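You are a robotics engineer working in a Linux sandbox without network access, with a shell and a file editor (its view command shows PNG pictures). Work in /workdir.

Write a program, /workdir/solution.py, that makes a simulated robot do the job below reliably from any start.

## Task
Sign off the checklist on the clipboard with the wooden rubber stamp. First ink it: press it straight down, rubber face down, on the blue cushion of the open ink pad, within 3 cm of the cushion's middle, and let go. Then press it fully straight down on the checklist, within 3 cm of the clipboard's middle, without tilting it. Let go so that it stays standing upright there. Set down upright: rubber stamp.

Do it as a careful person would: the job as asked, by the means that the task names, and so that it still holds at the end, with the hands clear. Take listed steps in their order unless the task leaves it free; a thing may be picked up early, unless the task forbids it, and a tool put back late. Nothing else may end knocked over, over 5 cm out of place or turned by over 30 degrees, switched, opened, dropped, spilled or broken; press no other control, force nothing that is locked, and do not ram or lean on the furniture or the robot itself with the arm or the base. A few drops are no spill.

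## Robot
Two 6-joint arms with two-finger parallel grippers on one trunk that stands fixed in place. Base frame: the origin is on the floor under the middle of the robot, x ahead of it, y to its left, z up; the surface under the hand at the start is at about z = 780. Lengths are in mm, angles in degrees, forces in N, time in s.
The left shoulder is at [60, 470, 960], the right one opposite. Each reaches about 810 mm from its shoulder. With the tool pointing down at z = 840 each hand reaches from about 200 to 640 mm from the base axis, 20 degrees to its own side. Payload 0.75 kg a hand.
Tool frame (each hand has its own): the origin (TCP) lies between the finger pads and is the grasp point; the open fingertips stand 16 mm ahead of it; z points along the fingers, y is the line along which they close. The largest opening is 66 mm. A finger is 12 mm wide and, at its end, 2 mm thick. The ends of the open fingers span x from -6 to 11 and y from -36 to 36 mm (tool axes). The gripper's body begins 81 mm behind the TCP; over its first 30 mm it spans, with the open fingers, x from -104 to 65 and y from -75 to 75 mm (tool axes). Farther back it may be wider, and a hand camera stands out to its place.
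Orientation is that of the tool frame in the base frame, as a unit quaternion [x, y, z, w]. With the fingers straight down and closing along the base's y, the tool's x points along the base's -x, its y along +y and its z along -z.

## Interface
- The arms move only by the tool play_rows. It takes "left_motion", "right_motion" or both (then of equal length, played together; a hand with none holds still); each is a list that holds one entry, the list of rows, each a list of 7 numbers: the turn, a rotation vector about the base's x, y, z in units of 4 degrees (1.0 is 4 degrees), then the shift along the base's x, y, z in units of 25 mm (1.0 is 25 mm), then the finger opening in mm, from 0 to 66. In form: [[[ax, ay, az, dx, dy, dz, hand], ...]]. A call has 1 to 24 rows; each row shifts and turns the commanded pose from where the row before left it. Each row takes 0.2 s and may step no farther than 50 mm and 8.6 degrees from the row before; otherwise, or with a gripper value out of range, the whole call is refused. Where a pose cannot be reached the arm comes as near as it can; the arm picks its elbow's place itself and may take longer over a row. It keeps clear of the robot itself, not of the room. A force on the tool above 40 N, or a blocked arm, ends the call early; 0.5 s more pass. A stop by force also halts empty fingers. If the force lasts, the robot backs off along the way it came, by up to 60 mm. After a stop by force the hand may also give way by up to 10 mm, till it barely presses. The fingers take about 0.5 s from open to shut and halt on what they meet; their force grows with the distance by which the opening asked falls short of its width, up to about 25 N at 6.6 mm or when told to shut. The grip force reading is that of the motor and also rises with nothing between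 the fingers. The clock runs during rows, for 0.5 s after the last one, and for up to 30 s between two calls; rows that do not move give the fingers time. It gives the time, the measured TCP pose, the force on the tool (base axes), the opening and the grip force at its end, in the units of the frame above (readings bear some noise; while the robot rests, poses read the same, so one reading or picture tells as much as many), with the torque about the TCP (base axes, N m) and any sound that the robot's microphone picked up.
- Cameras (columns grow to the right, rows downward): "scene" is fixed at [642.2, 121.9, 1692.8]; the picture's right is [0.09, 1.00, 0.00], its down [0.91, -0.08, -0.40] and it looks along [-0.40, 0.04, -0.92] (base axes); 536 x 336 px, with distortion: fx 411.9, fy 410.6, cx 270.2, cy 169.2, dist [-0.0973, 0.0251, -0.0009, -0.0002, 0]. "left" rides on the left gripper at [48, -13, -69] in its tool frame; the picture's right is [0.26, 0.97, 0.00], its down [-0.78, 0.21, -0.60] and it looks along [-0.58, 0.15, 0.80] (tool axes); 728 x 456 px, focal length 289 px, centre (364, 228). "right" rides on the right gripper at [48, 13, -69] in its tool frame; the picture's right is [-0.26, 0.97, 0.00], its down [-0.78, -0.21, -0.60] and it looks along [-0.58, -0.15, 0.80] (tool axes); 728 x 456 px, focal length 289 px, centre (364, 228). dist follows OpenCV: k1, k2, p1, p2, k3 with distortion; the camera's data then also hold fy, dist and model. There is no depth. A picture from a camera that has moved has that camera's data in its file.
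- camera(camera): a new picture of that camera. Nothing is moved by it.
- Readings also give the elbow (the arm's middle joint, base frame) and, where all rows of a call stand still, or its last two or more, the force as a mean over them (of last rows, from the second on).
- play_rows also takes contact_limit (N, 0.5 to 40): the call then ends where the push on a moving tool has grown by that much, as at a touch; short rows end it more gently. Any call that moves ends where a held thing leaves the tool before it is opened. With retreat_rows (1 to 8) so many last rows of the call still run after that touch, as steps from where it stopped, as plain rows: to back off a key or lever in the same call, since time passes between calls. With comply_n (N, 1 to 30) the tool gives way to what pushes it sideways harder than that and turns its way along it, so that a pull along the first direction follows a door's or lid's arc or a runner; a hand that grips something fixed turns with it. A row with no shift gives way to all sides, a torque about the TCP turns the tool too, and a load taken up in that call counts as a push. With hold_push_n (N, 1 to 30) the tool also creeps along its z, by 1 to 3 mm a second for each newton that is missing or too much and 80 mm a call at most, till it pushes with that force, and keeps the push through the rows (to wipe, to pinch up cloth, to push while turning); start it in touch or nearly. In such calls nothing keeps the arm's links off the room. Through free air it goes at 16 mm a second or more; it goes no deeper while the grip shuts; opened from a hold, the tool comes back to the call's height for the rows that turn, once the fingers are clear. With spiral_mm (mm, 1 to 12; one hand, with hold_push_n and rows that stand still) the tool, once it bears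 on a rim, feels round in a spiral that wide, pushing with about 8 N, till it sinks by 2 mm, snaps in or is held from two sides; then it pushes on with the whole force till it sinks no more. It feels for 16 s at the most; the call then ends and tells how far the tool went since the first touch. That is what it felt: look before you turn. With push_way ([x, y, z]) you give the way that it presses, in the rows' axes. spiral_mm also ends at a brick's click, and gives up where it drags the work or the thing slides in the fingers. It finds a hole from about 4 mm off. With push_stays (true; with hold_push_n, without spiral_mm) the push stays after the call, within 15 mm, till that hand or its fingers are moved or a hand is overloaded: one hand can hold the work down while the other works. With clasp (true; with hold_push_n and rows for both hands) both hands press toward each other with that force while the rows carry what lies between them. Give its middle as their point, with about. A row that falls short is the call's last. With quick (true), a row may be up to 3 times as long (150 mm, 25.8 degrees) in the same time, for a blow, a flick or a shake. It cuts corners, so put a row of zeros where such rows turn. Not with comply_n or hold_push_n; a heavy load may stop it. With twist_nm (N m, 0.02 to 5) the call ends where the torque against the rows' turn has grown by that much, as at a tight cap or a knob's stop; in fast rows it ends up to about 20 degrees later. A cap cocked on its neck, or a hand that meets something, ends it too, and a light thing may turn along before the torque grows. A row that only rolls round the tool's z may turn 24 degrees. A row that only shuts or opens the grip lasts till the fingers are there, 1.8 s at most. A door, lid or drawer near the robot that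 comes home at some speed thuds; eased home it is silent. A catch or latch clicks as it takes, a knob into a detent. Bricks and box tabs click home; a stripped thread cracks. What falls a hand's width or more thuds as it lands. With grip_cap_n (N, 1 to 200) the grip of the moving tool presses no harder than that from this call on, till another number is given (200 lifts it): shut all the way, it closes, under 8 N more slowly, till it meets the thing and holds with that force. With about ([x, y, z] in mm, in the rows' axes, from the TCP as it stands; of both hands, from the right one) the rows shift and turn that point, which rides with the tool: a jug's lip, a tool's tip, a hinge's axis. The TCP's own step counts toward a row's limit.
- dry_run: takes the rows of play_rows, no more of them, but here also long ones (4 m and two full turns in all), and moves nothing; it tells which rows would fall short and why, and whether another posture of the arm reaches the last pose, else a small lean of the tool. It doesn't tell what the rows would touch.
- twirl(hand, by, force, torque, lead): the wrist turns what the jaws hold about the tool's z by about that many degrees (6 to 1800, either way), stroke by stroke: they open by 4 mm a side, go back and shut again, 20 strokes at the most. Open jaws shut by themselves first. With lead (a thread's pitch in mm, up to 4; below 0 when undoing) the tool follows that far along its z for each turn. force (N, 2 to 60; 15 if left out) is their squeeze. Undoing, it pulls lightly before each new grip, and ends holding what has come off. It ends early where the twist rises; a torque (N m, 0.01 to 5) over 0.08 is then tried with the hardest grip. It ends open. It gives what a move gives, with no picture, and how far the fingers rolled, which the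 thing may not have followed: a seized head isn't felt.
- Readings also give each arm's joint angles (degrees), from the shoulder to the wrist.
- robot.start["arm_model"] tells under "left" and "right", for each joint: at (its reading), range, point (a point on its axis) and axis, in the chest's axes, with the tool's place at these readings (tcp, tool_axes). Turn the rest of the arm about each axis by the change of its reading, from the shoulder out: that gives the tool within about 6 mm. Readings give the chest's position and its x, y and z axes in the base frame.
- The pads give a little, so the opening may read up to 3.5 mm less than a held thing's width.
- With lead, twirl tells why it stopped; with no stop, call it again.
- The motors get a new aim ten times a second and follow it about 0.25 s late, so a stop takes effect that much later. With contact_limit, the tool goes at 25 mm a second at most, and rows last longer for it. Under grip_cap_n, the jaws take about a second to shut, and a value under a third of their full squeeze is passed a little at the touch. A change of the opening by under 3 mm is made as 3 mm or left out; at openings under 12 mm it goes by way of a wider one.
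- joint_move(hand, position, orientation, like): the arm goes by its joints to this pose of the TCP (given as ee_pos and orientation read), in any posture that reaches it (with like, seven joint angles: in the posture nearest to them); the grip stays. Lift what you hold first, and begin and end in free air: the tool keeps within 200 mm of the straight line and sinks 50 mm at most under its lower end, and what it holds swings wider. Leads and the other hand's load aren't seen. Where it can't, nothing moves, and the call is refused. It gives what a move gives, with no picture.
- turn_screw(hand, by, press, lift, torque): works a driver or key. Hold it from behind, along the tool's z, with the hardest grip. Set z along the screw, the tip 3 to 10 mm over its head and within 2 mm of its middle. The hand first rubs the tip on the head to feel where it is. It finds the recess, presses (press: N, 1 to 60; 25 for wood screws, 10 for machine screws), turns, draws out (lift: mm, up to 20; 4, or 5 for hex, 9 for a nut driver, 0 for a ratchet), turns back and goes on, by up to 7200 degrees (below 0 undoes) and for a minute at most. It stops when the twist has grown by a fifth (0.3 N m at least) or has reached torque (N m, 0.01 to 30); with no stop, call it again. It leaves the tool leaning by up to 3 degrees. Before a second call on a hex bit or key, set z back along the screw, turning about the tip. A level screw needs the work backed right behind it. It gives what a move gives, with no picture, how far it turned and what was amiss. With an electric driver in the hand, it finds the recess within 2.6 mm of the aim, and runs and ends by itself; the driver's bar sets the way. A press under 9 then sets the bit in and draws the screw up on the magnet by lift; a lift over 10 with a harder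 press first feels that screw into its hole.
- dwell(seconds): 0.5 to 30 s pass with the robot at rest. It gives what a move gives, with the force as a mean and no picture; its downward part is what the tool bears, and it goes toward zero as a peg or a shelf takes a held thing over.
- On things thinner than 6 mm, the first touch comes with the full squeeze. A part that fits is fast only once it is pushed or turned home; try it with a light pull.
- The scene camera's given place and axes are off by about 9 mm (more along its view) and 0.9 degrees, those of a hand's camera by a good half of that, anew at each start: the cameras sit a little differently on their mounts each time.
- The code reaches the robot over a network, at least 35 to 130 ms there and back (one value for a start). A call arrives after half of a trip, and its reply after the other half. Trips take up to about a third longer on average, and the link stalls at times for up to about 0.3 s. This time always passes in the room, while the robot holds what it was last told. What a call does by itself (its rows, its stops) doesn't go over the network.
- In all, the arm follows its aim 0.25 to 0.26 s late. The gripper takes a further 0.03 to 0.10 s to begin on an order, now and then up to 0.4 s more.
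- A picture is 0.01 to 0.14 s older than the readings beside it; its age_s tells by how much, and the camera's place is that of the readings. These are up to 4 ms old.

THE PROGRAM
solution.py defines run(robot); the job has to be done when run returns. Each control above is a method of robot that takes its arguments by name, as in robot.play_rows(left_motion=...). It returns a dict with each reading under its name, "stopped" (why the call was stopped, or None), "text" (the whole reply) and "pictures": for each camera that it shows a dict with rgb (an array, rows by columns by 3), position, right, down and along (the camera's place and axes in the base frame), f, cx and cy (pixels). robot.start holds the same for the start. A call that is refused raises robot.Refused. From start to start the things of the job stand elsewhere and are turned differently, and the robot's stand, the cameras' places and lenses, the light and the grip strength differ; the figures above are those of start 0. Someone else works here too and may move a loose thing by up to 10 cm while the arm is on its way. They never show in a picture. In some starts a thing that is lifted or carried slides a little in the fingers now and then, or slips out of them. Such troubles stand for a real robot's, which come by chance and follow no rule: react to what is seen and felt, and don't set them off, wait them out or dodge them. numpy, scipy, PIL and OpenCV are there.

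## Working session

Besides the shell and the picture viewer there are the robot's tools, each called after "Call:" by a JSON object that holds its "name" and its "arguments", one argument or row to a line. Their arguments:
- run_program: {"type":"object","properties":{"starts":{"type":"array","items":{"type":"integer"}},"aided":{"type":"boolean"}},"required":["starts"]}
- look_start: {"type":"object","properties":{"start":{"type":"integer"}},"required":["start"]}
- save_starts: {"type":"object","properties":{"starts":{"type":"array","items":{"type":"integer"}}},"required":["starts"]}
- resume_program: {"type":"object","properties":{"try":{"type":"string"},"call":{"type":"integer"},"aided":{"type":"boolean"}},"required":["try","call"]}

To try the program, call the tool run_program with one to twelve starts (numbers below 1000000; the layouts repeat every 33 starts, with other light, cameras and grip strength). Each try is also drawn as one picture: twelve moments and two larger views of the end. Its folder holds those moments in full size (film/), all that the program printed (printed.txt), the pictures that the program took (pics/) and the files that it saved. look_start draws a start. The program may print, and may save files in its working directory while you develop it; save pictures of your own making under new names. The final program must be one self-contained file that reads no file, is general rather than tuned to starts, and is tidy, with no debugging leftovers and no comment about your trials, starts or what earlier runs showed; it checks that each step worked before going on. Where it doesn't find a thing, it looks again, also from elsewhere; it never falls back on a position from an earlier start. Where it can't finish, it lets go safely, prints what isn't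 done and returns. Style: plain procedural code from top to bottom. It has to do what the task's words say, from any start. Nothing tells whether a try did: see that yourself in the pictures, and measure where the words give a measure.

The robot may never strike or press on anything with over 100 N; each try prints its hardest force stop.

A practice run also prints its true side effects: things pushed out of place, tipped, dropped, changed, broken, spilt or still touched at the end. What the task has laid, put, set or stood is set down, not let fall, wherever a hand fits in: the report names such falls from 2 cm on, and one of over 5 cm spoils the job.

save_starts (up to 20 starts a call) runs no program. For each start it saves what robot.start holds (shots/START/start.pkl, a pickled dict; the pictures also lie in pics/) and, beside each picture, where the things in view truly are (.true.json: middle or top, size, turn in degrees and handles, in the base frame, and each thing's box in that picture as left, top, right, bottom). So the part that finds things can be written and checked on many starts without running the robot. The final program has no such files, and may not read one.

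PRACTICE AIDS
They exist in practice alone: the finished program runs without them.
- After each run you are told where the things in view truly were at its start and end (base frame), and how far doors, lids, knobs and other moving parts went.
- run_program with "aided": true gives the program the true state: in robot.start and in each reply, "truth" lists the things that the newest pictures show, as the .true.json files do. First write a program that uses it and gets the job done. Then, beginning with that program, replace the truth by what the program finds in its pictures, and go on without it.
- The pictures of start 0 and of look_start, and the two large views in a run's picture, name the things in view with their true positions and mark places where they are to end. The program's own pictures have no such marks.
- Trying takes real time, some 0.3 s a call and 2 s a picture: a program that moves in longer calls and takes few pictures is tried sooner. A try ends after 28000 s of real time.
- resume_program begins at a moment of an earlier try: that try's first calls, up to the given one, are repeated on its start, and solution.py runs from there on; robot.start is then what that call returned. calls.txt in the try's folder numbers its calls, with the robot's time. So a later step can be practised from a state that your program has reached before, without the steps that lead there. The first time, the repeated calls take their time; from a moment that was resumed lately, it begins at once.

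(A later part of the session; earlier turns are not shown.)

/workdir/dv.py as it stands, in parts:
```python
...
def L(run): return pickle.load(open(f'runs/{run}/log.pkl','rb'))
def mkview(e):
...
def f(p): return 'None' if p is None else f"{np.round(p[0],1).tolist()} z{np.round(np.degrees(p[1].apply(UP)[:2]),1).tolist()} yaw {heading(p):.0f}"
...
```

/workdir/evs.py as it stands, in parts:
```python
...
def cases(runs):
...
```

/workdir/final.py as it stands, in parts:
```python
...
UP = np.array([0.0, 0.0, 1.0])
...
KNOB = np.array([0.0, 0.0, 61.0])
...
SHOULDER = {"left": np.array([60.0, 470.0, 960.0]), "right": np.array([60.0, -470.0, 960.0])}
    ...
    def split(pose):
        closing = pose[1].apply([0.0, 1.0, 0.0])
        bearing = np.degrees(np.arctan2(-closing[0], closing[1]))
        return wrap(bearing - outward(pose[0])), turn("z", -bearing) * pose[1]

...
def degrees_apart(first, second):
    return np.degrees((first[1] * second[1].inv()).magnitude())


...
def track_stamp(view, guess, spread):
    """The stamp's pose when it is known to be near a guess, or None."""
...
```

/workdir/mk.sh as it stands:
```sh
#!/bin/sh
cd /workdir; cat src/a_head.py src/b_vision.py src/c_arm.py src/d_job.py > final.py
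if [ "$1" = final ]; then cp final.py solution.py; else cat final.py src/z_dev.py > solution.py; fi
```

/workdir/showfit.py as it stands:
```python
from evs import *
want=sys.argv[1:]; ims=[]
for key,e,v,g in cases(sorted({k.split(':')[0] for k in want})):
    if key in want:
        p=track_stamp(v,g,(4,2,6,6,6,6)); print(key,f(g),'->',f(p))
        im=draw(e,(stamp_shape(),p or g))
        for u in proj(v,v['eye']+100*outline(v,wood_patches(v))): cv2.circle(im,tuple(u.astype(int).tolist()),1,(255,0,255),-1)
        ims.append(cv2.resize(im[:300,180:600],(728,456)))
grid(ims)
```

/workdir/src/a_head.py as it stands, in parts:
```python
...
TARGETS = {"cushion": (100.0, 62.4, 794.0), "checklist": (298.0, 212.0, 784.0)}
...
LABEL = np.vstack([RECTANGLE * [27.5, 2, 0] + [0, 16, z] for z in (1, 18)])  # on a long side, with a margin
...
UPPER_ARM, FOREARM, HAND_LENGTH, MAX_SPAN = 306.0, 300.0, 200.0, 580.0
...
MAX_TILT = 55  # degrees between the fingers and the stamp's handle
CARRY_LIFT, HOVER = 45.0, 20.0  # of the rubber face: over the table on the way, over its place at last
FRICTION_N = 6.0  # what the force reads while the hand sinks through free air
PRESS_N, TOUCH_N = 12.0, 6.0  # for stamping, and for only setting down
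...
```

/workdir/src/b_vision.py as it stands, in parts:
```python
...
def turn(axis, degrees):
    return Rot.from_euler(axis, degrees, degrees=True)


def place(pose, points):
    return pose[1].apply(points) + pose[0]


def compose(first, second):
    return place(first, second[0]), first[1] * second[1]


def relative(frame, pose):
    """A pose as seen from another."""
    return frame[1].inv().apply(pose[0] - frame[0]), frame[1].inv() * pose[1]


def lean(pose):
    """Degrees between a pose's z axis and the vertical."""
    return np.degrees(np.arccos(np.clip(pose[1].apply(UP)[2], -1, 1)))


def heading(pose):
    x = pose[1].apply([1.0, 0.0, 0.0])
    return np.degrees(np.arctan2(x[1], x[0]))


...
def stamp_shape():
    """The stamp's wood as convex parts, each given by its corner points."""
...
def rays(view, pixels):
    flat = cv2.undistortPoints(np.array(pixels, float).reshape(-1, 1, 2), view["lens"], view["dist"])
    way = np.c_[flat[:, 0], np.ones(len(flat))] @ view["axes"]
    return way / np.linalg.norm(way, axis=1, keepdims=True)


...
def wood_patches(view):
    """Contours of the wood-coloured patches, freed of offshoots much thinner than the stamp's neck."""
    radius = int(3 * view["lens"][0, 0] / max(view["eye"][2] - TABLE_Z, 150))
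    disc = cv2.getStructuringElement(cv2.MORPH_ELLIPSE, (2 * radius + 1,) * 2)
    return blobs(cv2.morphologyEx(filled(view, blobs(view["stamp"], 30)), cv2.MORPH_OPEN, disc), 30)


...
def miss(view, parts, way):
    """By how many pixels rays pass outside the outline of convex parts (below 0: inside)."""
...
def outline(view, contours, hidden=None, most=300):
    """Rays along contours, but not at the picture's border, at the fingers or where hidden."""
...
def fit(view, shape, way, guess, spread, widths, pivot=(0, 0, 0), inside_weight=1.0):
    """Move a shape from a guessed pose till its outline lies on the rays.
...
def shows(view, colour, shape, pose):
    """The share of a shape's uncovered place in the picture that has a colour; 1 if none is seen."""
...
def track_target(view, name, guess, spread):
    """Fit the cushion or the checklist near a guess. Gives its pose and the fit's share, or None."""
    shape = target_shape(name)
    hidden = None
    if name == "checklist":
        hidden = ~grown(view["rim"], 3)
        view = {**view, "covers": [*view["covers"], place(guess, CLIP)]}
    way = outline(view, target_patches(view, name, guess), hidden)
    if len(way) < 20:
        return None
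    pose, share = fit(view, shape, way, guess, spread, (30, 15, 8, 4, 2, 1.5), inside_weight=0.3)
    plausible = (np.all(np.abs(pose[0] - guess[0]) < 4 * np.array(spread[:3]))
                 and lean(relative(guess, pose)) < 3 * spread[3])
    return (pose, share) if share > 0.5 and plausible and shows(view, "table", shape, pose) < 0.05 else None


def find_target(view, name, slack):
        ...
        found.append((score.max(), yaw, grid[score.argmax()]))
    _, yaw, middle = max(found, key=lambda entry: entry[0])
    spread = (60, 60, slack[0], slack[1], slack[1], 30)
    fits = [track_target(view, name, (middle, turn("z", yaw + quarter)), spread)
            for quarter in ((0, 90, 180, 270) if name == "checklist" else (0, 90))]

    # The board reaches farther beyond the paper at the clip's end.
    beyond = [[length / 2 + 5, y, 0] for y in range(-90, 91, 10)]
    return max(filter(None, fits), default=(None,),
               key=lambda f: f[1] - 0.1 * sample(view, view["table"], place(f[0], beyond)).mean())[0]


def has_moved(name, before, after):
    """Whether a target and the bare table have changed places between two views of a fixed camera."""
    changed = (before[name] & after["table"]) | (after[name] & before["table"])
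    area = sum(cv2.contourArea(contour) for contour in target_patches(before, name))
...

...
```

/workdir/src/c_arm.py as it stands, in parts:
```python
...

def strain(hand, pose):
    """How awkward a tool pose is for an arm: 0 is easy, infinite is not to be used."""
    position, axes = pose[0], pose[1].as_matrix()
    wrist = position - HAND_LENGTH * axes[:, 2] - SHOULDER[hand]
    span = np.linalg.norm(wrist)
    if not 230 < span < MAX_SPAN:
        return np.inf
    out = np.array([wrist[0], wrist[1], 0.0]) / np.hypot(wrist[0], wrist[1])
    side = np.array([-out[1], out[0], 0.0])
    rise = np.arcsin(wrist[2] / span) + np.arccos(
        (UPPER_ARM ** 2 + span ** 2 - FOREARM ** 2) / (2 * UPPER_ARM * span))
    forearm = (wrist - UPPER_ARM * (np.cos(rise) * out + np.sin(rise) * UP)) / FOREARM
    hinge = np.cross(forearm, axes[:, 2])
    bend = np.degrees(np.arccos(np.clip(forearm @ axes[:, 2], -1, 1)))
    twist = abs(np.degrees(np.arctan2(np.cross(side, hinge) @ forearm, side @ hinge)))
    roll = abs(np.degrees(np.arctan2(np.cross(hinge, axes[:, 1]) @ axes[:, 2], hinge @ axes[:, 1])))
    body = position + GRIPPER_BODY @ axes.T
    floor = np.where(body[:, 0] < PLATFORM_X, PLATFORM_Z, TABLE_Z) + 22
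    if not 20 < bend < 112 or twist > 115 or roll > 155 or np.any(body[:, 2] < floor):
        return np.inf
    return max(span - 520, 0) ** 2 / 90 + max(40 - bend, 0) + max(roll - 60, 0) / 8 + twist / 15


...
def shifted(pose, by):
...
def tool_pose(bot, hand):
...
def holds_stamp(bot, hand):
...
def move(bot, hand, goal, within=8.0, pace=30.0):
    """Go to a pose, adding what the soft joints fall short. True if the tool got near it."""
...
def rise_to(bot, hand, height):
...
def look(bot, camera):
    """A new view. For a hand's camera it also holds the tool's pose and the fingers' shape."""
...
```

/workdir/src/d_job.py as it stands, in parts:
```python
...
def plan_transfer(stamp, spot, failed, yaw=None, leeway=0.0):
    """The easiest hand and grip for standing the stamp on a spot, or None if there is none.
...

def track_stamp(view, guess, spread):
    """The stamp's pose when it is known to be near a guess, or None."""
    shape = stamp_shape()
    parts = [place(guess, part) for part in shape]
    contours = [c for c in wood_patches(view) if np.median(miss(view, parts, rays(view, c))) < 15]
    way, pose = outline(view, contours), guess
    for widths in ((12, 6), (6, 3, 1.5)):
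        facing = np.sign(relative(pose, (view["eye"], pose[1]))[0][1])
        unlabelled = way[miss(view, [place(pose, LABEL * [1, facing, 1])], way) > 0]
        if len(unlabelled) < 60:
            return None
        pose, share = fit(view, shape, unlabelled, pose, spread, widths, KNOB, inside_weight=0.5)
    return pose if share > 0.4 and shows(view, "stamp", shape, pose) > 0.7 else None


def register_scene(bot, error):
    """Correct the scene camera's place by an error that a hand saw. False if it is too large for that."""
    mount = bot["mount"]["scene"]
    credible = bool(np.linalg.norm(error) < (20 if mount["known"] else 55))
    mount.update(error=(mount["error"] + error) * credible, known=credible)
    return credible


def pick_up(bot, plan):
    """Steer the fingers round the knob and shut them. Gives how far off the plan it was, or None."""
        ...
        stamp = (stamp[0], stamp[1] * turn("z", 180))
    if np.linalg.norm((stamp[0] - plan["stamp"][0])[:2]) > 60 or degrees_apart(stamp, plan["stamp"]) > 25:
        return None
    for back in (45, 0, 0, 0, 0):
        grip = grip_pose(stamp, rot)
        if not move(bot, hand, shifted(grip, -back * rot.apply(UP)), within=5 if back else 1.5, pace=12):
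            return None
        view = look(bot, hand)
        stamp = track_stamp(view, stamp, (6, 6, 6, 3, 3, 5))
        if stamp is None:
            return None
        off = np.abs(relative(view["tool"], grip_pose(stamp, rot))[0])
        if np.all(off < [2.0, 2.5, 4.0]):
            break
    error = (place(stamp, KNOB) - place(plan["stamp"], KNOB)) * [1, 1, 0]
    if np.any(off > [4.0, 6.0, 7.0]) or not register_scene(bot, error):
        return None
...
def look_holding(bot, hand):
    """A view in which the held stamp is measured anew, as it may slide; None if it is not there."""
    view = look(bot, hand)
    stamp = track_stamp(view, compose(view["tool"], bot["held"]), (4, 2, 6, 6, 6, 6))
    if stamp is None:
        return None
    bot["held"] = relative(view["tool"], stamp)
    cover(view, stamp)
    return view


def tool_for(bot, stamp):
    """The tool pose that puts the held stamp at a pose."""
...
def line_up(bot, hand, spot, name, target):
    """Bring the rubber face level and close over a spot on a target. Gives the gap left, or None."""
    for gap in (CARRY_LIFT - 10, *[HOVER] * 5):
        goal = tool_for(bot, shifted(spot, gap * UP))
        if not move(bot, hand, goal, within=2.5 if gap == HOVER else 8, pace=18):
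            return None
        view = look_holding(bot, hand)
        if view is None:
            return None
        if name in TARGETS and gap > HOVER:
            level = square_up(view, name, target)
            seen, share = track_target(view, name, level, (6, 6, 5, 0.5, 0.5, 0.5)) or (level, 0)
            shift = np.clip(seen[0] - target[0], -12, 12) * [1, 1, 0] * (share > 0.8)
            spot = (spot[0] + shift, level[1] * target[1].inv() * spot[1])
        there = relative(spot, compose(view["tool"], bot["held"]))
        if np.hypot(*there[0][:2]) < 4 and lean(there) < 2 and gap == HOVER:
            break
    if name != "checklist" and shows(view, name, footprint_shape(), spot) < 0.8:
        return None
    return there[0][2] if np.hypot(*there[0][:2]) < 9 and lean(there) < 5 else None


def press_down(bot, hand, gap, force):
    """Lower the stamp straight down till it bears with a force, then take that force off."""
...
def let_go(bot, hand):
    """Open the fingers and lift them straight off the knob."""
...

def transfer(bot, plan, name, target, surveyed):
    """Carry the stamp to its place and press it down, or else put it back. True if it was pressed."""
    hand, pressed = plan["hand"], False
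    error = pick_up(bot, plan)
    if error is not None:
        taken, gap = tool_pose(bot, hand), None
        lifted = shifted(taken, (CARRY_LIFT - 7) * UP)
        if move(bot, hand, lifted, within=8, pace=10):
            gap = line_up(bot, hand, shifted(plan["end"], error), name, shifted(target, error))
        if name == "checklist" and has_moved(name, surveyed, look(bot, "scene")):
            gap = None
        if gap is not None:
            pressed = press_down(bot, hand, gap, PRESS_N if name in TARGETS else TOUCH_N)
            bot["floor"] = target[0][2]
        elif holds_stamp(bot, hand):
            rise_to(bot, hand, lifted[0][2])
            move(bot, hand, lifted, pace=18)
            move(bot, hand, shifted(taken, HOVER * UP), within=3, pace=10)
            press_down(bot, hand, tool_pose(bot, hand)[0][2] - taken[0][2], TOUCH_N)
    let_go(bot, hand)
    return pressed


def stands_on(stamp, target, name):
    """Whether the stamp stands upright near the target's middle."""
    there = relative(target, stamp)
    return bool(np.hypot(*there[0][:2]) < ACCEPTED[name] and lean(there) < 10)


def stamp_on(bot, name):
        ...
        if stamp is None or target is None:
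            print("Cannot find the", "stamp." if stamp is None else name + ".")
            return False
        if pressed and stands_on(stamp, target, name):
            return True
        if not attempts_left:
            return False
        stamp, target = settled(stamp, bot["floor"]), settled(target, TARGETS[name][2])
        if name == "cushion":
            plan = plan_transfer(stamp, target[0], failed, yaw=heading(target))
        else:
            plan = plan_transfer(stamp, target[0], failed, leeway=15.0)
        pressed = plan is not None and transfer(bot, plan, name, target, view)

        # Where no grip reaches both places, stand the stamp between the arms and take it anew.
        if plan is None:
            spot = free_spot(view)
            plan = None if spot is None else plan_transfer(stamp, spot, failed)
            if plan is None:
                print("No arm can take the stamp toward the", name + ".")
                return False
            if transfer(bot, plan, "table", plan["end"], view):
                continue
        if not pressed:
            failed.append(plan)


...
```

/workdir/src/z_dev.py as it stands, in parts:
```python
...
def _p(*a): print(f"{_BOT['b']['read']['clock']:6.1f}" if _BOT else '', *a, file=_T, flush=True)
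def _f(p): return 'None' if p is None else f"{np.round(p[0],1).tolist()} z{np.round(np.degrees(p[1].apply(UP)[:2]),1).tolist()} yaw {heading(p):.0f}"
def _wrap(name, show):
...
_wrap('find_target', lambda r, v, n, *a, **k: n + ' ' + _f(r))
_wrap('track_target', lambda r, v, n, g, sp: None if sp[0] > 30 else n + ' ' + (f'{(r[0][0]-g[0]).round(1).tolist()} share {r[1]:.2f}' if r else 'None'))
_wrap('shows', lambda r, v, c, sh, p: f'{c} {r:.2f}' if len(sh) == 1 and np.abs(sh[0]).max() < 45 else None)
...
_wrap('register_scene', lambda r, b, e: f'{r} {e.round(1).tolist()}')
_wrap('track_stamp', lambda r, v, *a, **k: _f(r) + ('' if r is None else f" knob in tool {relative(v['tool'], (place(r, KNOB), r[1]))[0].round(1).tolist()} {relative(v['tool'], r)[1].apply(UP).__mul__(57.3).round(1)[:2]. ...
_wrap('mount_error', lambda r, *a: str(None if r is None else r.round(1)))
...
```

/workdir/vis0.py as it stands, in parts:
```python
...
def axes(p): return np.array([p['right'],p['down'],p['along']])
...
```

View /workdir/m.png

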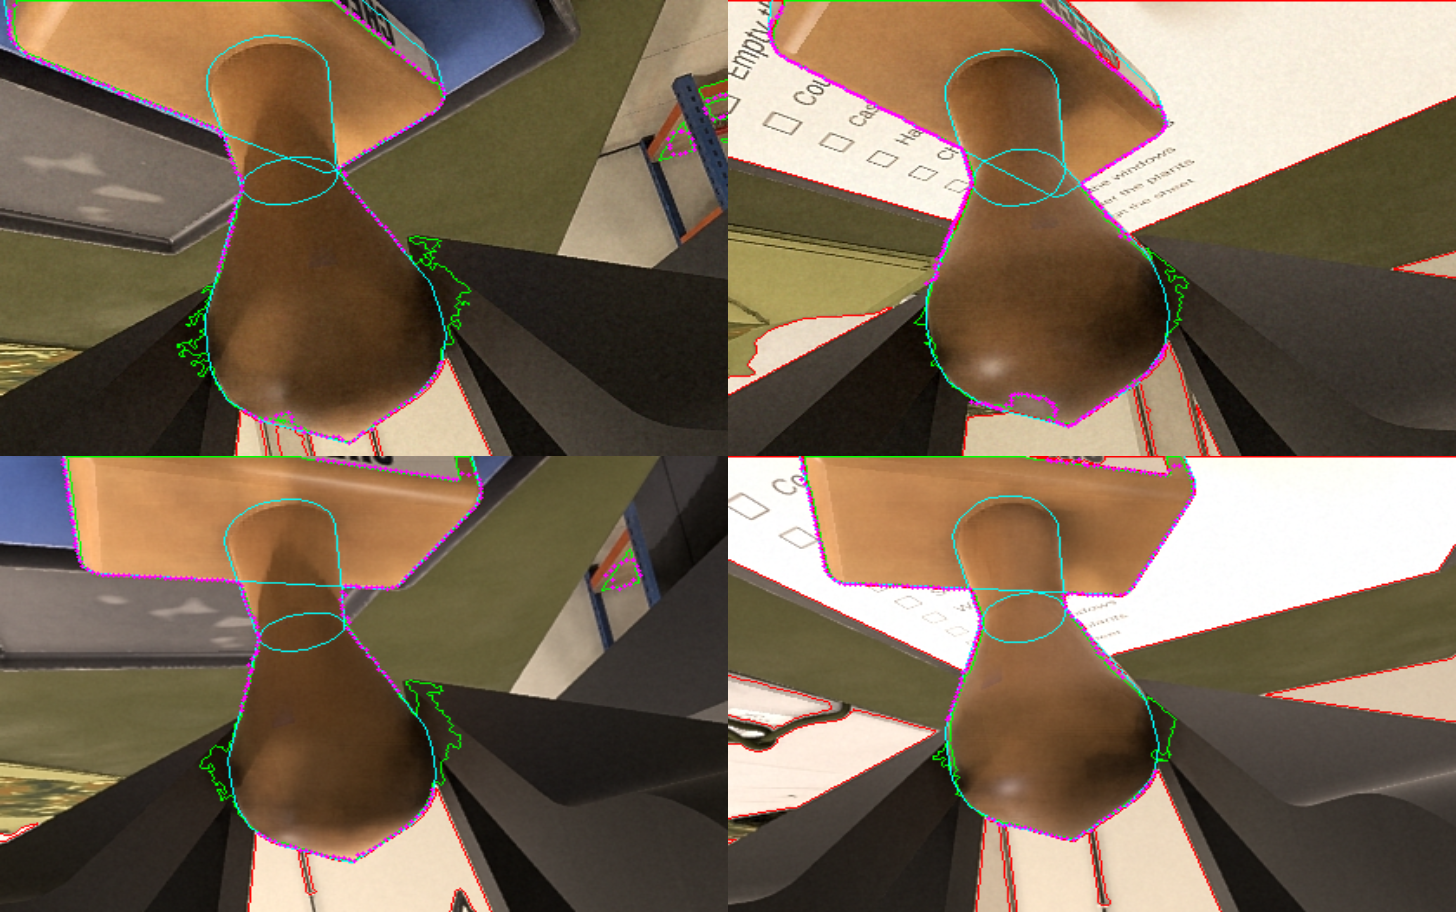

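```bash
cd /workdir && grep -n -E ' 6[3-9]\.[0-9]' runs/013_start101/calls.txt | cut -c1-260 | head -20; head -5 runs/013_start101/calls.txt | cut -c1-200; awk '$1>70 && $1<93' runs/013_start101/moves.txt | cut -c1-200; python3 - <<'EOF'
from dv import *
log=L('013_start101')
for i in (14,15,16,18):
    r=log[i]['read']; print(i,r['right_joint angles'],r['right_elbow'],r['right_ee_pos']); t=mkview(log[i])['tool']; print(np.linalg.norm(t[0]-200*t[1].apply(UP)-SHOULDER['right']))
print(log[15]['read']['text'][:1500])
EOF
```

```text
55:55 63.8 s play_rows
56:56 63.8 s camera
57:57 65.3 s play_rows
58:58 66.0 s play_rows
59:59 67.0 s play_rows
60:60 67.8 s play_rows
61:61 68.5 s play_rows
62:62 69.3 s play_rows
1 4.3 s play_rows
2 6.8 s play_rows
3 6.8 s camera
4 11.0 s play_rows
5 11.1 s camera
70.1 right 1 [ 0.1 -1.  -5.6] [418.2, 151.6, 869.4] [18.1, 31.1, -3.5] 28.4 [16.9 29.6]  
71.0 right 1 [ 0.  0. -4.] [418.7, 152.0, 868.0] [17.8, 29.3, -2.6] 28.4 [17.  29.8]  
71.8 right 1 [-0.2 -0.2 -4. ] [418.5, 151.9, 867.4] [-0.9, -0.6, -5.4] 28.4 [17.  29.7]  
72.6 right 1 [-0.1 -0.2 -4. ] [417.9, 150.2, 857.4] [19.3, 32.9, -3.0] 28.4 [16.8 29.4]  
73.4 right 1 [ 0.1  0.7 -4. ] [418.0, 150.5, 857.9] [3.4, 5.0, -3.4] 28.4 [16.9 29.5]  
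74.1 right 1 [ 0.1  0.6 -4. ] [418.6, 151.8, 859.0] [2.6, 4.7, -2.1] 28.4 [16.9 29.8]  
74.9 right 1 [-0.2 -0.1 -4. ] [418.3, 152.4, 853.7] [16.2, 29.0, -1.7] 28.4 [16.9 30. ]  
75.6 right 1 [-0.1 -0.4 -4. ] [417.9, 151.6, 850.3] [18.2, 30.9, -1.0] 28.4 [16.8 29.8]  
76.5 right 1 [ 0.1  0.  -4. ] [418.6, 152.4, 852.4] [-9.7, -15.3, -2.8] 28.4 [17.1 30. ]  
77.2 right 1 [-0.2 -0.4 -4. ] [418.7, 152.6, 858.6] [-15.8, -27.0, -0.6] 28.4 [17.2 30. ]  
78.2 right 1 [-0.2 -0.5 -4. ] [419.2, 153.3, 858.0] [5.1, 6.4, 2.9] 28.4 [17.3 30. ]  
79.0 right 1 [-0.5 -0.9 -4. ] [418.3, 153.0, 855.8] [-13.8, -23.4, 0.7] 28.4 [17.  29.8]  
79.8 right 1 [-0.1 -0.7 -4. ] [417.9, 152.7, 853.4] [-10.2, -18.0, 2.1] 28.4 [16.8 29.7]  
80.5 right 1 [ 0.1 -0.6 -4. ] [418.5, 151.9, 850.4] [-11.4, -21.1, 3.0] 28.4 [16.9 29.4]  
81.3 right 1 [-0.1 -0.2 -4. ] [419.0, 153.6, 849.3] [14.6, 24.1, 8.5] 28.4 [17.3 30.1]  
82.3 right 1 [-0.4 -1.  -4. ] [418.8, 152.8, 849.5] [-6.0, -10.2, 5.6] 28.4 [16.9 30. ]  
83.0 right 1 [-0.3 -0.6 -4. ] [418.7, 152.8, 849.4] [-14.8, -26.0, 4.6] 28.4 [16.8 29.9]  
83.8 right 1 [-0.2 -0.6 -4. ] [418.7, 152.9, 849.3] [-12.9, -24.1, 6.3] 28.4 [17.1 29.8]  
84.5 right 1 [-0.2 -0.7 -4. ] [418.8, 153.1, 849.2] [11.5, 21.2, 13.5] 28.4 [17.1 29.8]  
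85.3 right 1 [-0.3 -0.8 -4. ] [418.9, 153.3, 849.2] [12.3, 22.0, 14.6] 28.4 [17.1 30. ]  
86.1 right 1 [-0.4 -0.9 -4. ] [418.9, 153.3, 849.2] [-9.2, -15.4, 12.7] 28.4 [17. 30.]  
86.8 right 1 [-0.4 -0.9 -4. ] [419.3, 153.8, 849.0] [-1.7, -2.3, 14.4] 28.4 [16.8 29.8]  
87.6 right 1 [-0.6 -1.1 -4. ] [419.3, 153.9, 848.9] [10.3, 18.4, 19.6] 28.4 [17.  29.9]  
88.5 right 2 [0. 0. 0.] [419.4, 154.1, 848.9] [9.6, 17.6, 18.7] 28.4 [17. 30.]  
90.4 right 6 [ 2.1  4.8 24. ] [418.6, 152.8, 849.1] [-14.3, -25.6, 4.8] 28.4 [17.  29.9]  
92.0 right 2 [0. 0. 0.] [419.0, 152.4, 851.0] [2.5, 3.1, 1.3] 65.5 [17.1 29.7]  
14 [-8.3, 9.9, 0.0, 135.7, 60.4, 54.2, -136.0] [169.3, -486.1, 1244.9] [356.8, -370.8, 856.1]
282.6586475273572
15 [60.7, 56.4, 0.0, 43.6, -5.6, 36.6, 4.9] [198.9, -222.9, 1076.1] [420.9, 148.3, 879.5]
581.0874191384867
16 [60.0, 66.3, 0.0, 23.0, 0.2, 54.3, -1.1] [208.9, -210.8, 1026.1] [418.2, 151.6, 869.4]
601.647877044961
18 [60.0, 67.5, 0.0, 24.6, 0.4, 50.9, -1.2] [210.1, -209.8, 1020.0] [419.4, 154.1, 848.9]
600.6896893082056
clock: 63.8
left_ee_pos: [279.7, 641.3, 1069.9]
left_orientation: [-0.001, 1.0, -0.016, 0.003]
left_force: [-0.9, 0.5, -0.4]
left_torque: [-0.02, -0.03, 0.0]
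left_opening: 65.9
left_finger_force: 0.1
left_joint angles: [-39.1, -14.6, 0.0, 103.8, 1.6, 91.8, -39.0]
left_elbow: [45.9, 459.0, 1265.1]
right_ee_pos: [420.9, 148.3, 879.5]
right_orientation: [-0.456, 0.808, 0.165, 0.333]
right_force: [-16.2, -28.9, -1.0]
right_torque: [0.38, -0.11, 0.0]
right_opening: 28.8
right_finger_force: 32.9
right_joint angles: [60.7, 56.4, 0.0, 43.6, -5.6, 36.6, 4.9]
right_elbow: [198.9, -222.9, 1076.1]
right joints allow a turn about the tool's z of: [170.0, -180.0]
chest position: [-0.1, -0.1, 959.9]
chest axes: [[1.0, 0.0, 0.0], [0.0, 1.0, 0.0], [0.0, 0.0, 1.0]]
```

```bash
cd /workdir && cat > spans.py <<'EOF'
from dv import *
import glob,re
for a in sys.argv[1:]:
  for d in sorted(glob.glob(f'runs/{a}*'),key=lambda x:int(x.split('start')[1])):
    log=L(d[5:]); lines=open(d+'/trace.txt').read().split('\n'); out=[]; M=[l.split(None,3) for l in open(d+'/moves.txt')]
    for k,l in enumerate(lines):
        if 'plan_transfer' in l and 'None' not in l: pl=l.split()[2][0]+l.split()[4]
        if 'line_up' in l: t0=float(l.split()[0])
        if 'pressed:' in l:
            e=log[int(lines[k+1].split()[2])]; h=e['tag']; r=e['read']; t=(np.array(r[h+'_ee_pos']),Rot.from_quat(r[h+'_orientation']))
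            sp=np.linalg.norm(t[0]-200*t[1].apply(UP)-SHOULDER[h]); t1=float(l.split()[0])
            V=np.array([[eval(x) for x in re.findall(r'\[[^\]]*,[^\]]*\]',m[3])[:2]] for m in M if t0<float(m[0])<=t1])
            if sp>530: out.append(f"{pl} span {sp:.0f} elbow {r[h+'_joint angles'][3]:.0f} tilt {180-lean(t):.0f} Fmax {np.linalg.norm(V[:,1],axis=1).max():.0f} dz {np.diff(V[:,0,2]).min():.0f}..{np.diff(V[:,0,2]).max():.0f}")
    if out: print(d[5:],' | '.join(out))
EOF
python3 spans.py 013 012 011 010
```

```text
013_start99 l30 span 565 elbow 53 tilt 32 Fmax 29 dz -5..-0
013_start100 r0 span 535 elbow 67 tilt 5 Fmax 25 dz -7..1
013_start101 r45 span 602 elbow 25 tilt 37 Fmax 38 dz -10..6
013_start102 r40 span 561 elbow 56 tilt 45 Fmax 27 dz -8..0
013_start104 r50 span 603 elbow 22 tilt 40 Fmax 26 dz -14..2
013_start105 r35 span 551 elbow 60 tilt 39 Fmax 26 dz -6..0
013_start106 r0 span 534 elbow 68 tilt 3 Fmax 20 dz -4..0 | r10 span 533 elbow 68 tilt 12 Fmax 22 dz -5..0
013_start109 l25 span 560 elbow 56 tilt 22 Fmax 24 dz -5..0
013_start110 r0 span 546 elbow 63 tilt 2 Fmax 20 dz -4..-0
012_start34 r0 span 530 elbow 69 tilt 3 Fmax 22 dz -5..0
012_start36 r40 span 585 elbow 41 tilt 35 Fmax 30 dz -5..0
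012_start38 r50 span 584 elbow 42 tilt 52 Fmax 29 dz -5..3
012_start54 r0 span 554 elbow 59 tilt 4 Fmax 24 dz -6..0 | r5 span 557 elbow 58 tilt 4 Fmax 23 dz -5..0
011_start4 r25 span 534 elbow 67 tilt 25 Fmax 22 dz -20..0 | r25 span 532 elbow 68 tilt 26 Fmax 21 dz -16..0 | r25 span 534 elbow 67 tilt 26 Fmax 23 dz -20..0 | r25 span 537 elbow 66 tilt 26 Fmax 24 dz -20..0 | r25 span 539 elbow 66 tilt 26 Fmax 24 dz -21..0 | r25 span 543 elbow 64 tilt 26 Fmax 24 dz -19..0 | r30 span 535 elbow 67 tilt 30 Fmax 23 dz -21..0
011_start9 l20 span 549 elbow 61 tilt 18 Fmax 28 dz -7..0
010_start0 l40 span 552 elbow 60 tilt 36 Fmax 27 dz -5..0
010_start1 r0 span 532 elbow 68 tilt 3 Fmax 23 dz -5..0 | r0 span 544 elbow 63 tilt 3 Fmax 28 dz -6..0 | l25 span 540 elbow 65 tilt 26 Fmax 20 dz -21..0 | l25 span 545 elbow 63 tilt 25 Fmax 25 dz -5..0 | l25 span 543 elbow 64 tilt 26 Fmax 28 dz -38..21
010_start2 r45 span 571 elbow 50 tilt 49 Fmax 28 dz -4..0
010_start6 r35 span 551 elbow 60 tilt 39 Fmax 21 dz -6..0
010_start12 r15 span 593 elbow 35 tilt 12 Fmax 33 dz -13..0
```

```bash
cd /workdir && cat > t.py <<'EOF'
from evs import *
rng=np.random.default_rng(0)
C=[c for c in cases(['013']) if c[1]['read'][c[1]['tag']+'_opening']<40][::3]
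print(len(C))
for ang,sh in ((8,3),(-8,3),(15,5),(-15,5),(25,6),(-25,6),(0,10)):
    ok=none=0
    for key,e,v,g in C:
        p0=track_stamp(v,g,(4,2,6,6,6,6))
        if p0 is None: continue
        R=Rot.from_rotvec(ang*v['tool'][1].apply([0,1,0]),degrees=True)*p0[1]
        q=(place(p0,KNOB)-R.apply(KNOB)+sh*UP,R)
        p=track_stamp(v,q,(4,2,6,6,6,6))
        none+=p is None; ok+= p is not None and degrees_apart(p,p0)<3
    print(ang,sh,'ok',ok,'none',none)
EOF
python3 t.py
```

```text
37
8 3 ok 34 none 0
-8 3 ok 36 none 0
15 5 ok 32 none 1
-15 5 ok 34 none 0
25 6 ok 3 none 12
-25 6 ok 10 none 9
0 10 ok 37 none 0
```

```bash
cd /workdir && python3 - <<'EOF'
def sub(path, a, b, n=1):
    s=open(path).read()
    assert s.count(a)>=1, (path, a)
    open(path,'w').write(s.replace(a,b) if n==0 else s.replace(a,b,n))
V='src/b_vision.py'; J='src/d_job.py'; A='src/c_arm.py'; H='src/a_head.py'; Z='src/z_dev.py'
s=open(J).read()
i=s.index('def track_stamp'); j=s.index('def register_scene')
s=s[:i]+s[j:]
open(J,'w').write(s)
open(V,'a').write('''

def track_stamp(view, guess, spread):
    """Fit the stamp near a guess. Gives its pose and the fit's share, or None and 0."""
    shape = stamp_shape()
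    parts = [place(guess, part) for part in shape]
    contours = [c for c in wood_patches(view) if np.median(miss(view, parts, rays(view, c))) < 15]
    way, pose = outline(view, contours), guess
    for widths in ((12, 6), (6, 3, 1.5)):
        facing = np.sign(relative(pose, (view["eye"], pose[1]))[0][1])
        unlabelled = way[miss(view, [place(pose, LABEL * [1, facing, 1])], way) > 0]
        if len(unlabelled) < 60:
            return None, 0
        pose, share = fit(view, shape, unlabelled, pose, spread, widths, KNOB, inside_weight=0.5)
    return (pose, share) if share > 0.4 and shows(view, "stamp", shape, pose) > 0.7 else (None, 0)
''')
sub(V,'Gives its pose and the fit\'s share, or None."""','Gives its pose and the fit\'s share, or None and 0."""')
sub(V,'''    if len(way) < 20:
        return None
''','''    if len(way) < 20:
        return None, 0
''')
sub(V,'''    plausible = (np.all(np.abs(pose[0] - guess[0]) < 4 * np.array(spread[:3]))
                 and lean(relative(guess, pose)) < 3 * spread[3])
    return (pose, share) if share > 0.5 and plausible and shows(view, "table", shape, pose) < 0.05 else None
''','''    plausible = (np.all(np.abs(pose[0] - guess[0]) < 4 * np.array(spread[:3]))
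                 and lean(relative(guess, pose)) < 3 * spread[3]
                 and shows(view, "table", shape, pose) < 0.05)
    return (pose, share) if share > 0.5 and plausible else (None, 0)
''')
sub(V,'''    return max(filter(None, fits), default=(None,),
''','''    return max((f for f in fits if f[0]), default=(None, 0),
''')
sub(J,'stamp = track_stamp(view, stamp, (6, 6, 6, 3, 3, 5))','stamp, _ = track_stamp(view, stamp, (6, 6, 6, 3, 3, 5))')
sub(J,'''    stamp = track_stamp(view, compose(view["tool"], bot["held"]), (4, 2, 6, 6, 6, 6))
    if stamp is None:
''','''    stamp, share = track_stamp(view, compose(view["tool"], bot["held"]), (1, 1, 1, 1, 1, 1))
    for swing in (0, 20, -20):
        guess = compose(view["tool"], compose((np.zeros(3), turn("y", swing)), bot["held"]))
        slid, slid_share = track_stamp(view, guess, (5, 5, 5, 6, 6, 6))
        if slid_share > share + 0.07:
            stamp, share = slid, slid_share
    if stamp is None:
''')
sub(J,'''        if not move(bot, hand, goal, within=2.5 if gap == HOVER else 8, pace=18):
            return None
''','''        if np.linalg.norm(wrist_offset(hand, goal)) > MAX_SPAN + 12:
            return None
        if not move(bot, hand, goal, within=2.5 if gap == HOVER else 8, pace=18):
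            return None
''')
sub(J,'''            seen, share = track_target(view, name, level, (6, 6, 5, 0.5, 0.5, 0.5)) or (level, 0)
            shift = np.clip(seen[0] - target[0], -12, 12) * [1, 1, 0] * (share > 0.8)
''','''            seen, share = track_target(view, name, level, (6, 6, 5, 0.5, 0.5, 0.5))
            shift = np.clip(seen[0] - target[0], -12, 12) * [1, 1, 0] if share > 0.8 else 0
''')
sub(A,'''def strain(hand, pose):''','''def wrist_offset(hand, pose):
    """The way from the shoulder to the wrist."""
    return pose[0] - HAND_LENGTH * pose[1].apply(UP) - SHOULDER[hand]


def strain(hand, pose):''')
sub(A,'wrist = position - HAND_LENGTH * axes[:, 2] - SHOULDER[hand]','wrist = wrist_offset(hand, pose)')
s=open(J).read()
i=s.index('def transfer'); j=s.index('def stands_on')
s=s[:i]+'''def put_back(bot, hand, origin):
    """Set the held stamp down again at the pose where it was taken."""
    rise_to(bot, hand, CARRY_Z)
    above = tool_for(bot, origin)
    move(bot, hand, shifted(above, (CARRY_Z - above[0][2]) * UP), pace=18)
    if holds_stamp(bot, hand):
        look_holding(bot, hand)
        down = tool_for(bot, origin)
        move(bot, hand, shifted(down, HOVER * UP), within=3, pace=10)
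        press_down(bot, hand, tool_pose(bot, hand)[0][2] - down[0][2], TOUCH_N)


def transfer(bot, plan, name, target, surveyed):
    """Carry the stamp to its place and press it down, or else put it back. True if it was pressed."""
    hand, pressed = plan["hand"], False
    error = pick_up(bot, plan)
    if error is not None:
        taken, gap = tool_pose(bot, hand), None
        origin = compose(taken, bot["held"])
        if move(bot, hand, shifted(taken, (CARRY_Z - taken[0][2]) * UP), pace=10):
            gap = line_up(bot, hand, shifted(plan["end"], error), name, shifted(target, error))
        if name == "checklist" and has_moved(name, surveyed, look(bot, "scene")):
            gap = None
        if gap is not None:
            pressed = press_down(bot, hand, gap, PRESS_N if name in TARGETS else TOUCH_N)
            bot["floor"] = target[0][2]
        elif holds_stamp(bot, hand):
            put_back(bot, hand, origin)
    let_go(bot, hand)
    return pressed


'''+s[j:]
s=s.replace('''        if name == "cushion":
            plan = plan_transfer(stamp, target[0], failed, yaw=heading(target))
''','''        if len(failed) >= 3:
            plan = None
        elif name == "cushion":
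            plan = plan_transfer(stamp, target[0], failed, yaw=heading(target))
''')
s=s.replace('''            if transfer(bot, plan, "table", plan["end"], view):
                continue
''','''            if transfer(bot, plan, "table", plan["end"], view):
                failed = []
                continue
''')
s=s.replace('(CARRY_LIFT - 10, *[HOVER] * 5)','(FIRST_HOVER, *[HOVER] * 5)')
open(J,'w').write(s)
sub(H,'CARRY_LIFT, HOVER = 45.0, 20.0  # of the rubber face: over the table on the way, over its place at last','''CARRY_Z = 887.0  # of the tool; the rubber face then rides about 45 mm over the table
FIRST_HOVER, HOVER = 35.0, 20.0  # of the rubber face over its place''')
sub(Z,"(f'{(r[0][0]-g[0]).round(1).tolist()} share {r[1]:.2f}' if r else 'None')","(f'{(r[0][0]-g[0]).round(1).tolist()} share {r[1]:.2f}' if r[0] else 'None')")
s=open(Z).read()
i=s.index("_wrap('track_stamp'"); j=s.index("\n",i)
s=s[:i]+'''def _ts(v, r): return _f(r) + ('' if r is None else f" knob in tool {relative(v['tool'], (place(r, KNOB), r[1]))[0].round(1).tolist()} {relative(v['tool'], r)[1].apply(UP).__mul__(57.3).round(1)[:2].tolist()}")
_wrap('track_stamp', lambda r, v, g, sp: _ts(v, r[0]) + f' sh {r[1]:.2f}' if sp[3] == 3 else None)
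_lh = look_holding
def look_holding(bot, hand):
    v = _lh(bot, hand); _p('track_stamp', 'None' if v is None else _ts(v, compose(v['tool'], bot['held']))); return v
_wrap('put_back', lambda r, *a: 'done')'''+s[j:]
open(Z,'w').write(s)
EOF
./mk.sh; sed -i 's/p=track_stamp(v,g,(4,2,6,6,6,6))/p=track_stamp(v,g,(4,2,6,6,6,6))[0]/' evs.py showfit.py
cat > t.py <<'EOF'
from evs import *
C=[c for c in cases(['013']) if c[1]['read'][c[1]['tag']+'_opening']<40][::3]
print(len(C))
for ang,sh in ((0,0),(4,1),(8,3),(-8,3),(15,5),(-15,5),(25,6),(-25,6),(35,5),(0,10)):
    E=[]; none=0
    for key,e,v,g in C:
        p0=track_stamp(v,g,(4,2,6,6,6,6))[0]
        R=Rot.from_rotvec(ang*v['tool'][1].apply([0,1,0]),degrees=True)*p0[1]
        q=(place(p0,KNOB)-R.apply(KNOB)+sh*UP,R)
        bot={'held':relative(v['tool'],q)}; final.look=lambda b,h:{**v,'covers':list(v['covers'])}
        r=final.look_holding(bot,'left')
        none+=r is None
        if r is not None: E.append(lean(relative(p0,compose(v['tool'],bot['held']))))
    print(ang,sh,'none',none,np.sort(E)[[len(E)//2,-4,-3,-2,-1]].round(1))
EOF
time python3 t.py
```

```text
37
0 0 none 0 [0.  0.  0.  0.5 1.3]
4 1 none 0 [0.7 3.4 3.5 3.6 3.7]
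8 3 none 0 [0.  0.9 3.9 5.5 6.1]
-8 3 none 0 [0.1 0.9 1.7 2.1 4.4]
15 5 none 0 [ 0.1  1.2  1.6 11.4 12. ]
-15 5 none 0 [0.2 3.3 4.2 6.6 6.8]
25 6 none 0 [ 0.   0.6  0.6  1.3 18.9]
-25 6 none 0 [0.1 4.5 5.4 8.1 8.9]
35 5 none 1 [ 0.1 10.9 11.3 11.7 11.9]
0 10 none 0 [0.1 0.4 0.4 0.7 5.5]
real	1m20.091s
user	1m19.941s
sys	0m1.008s
```

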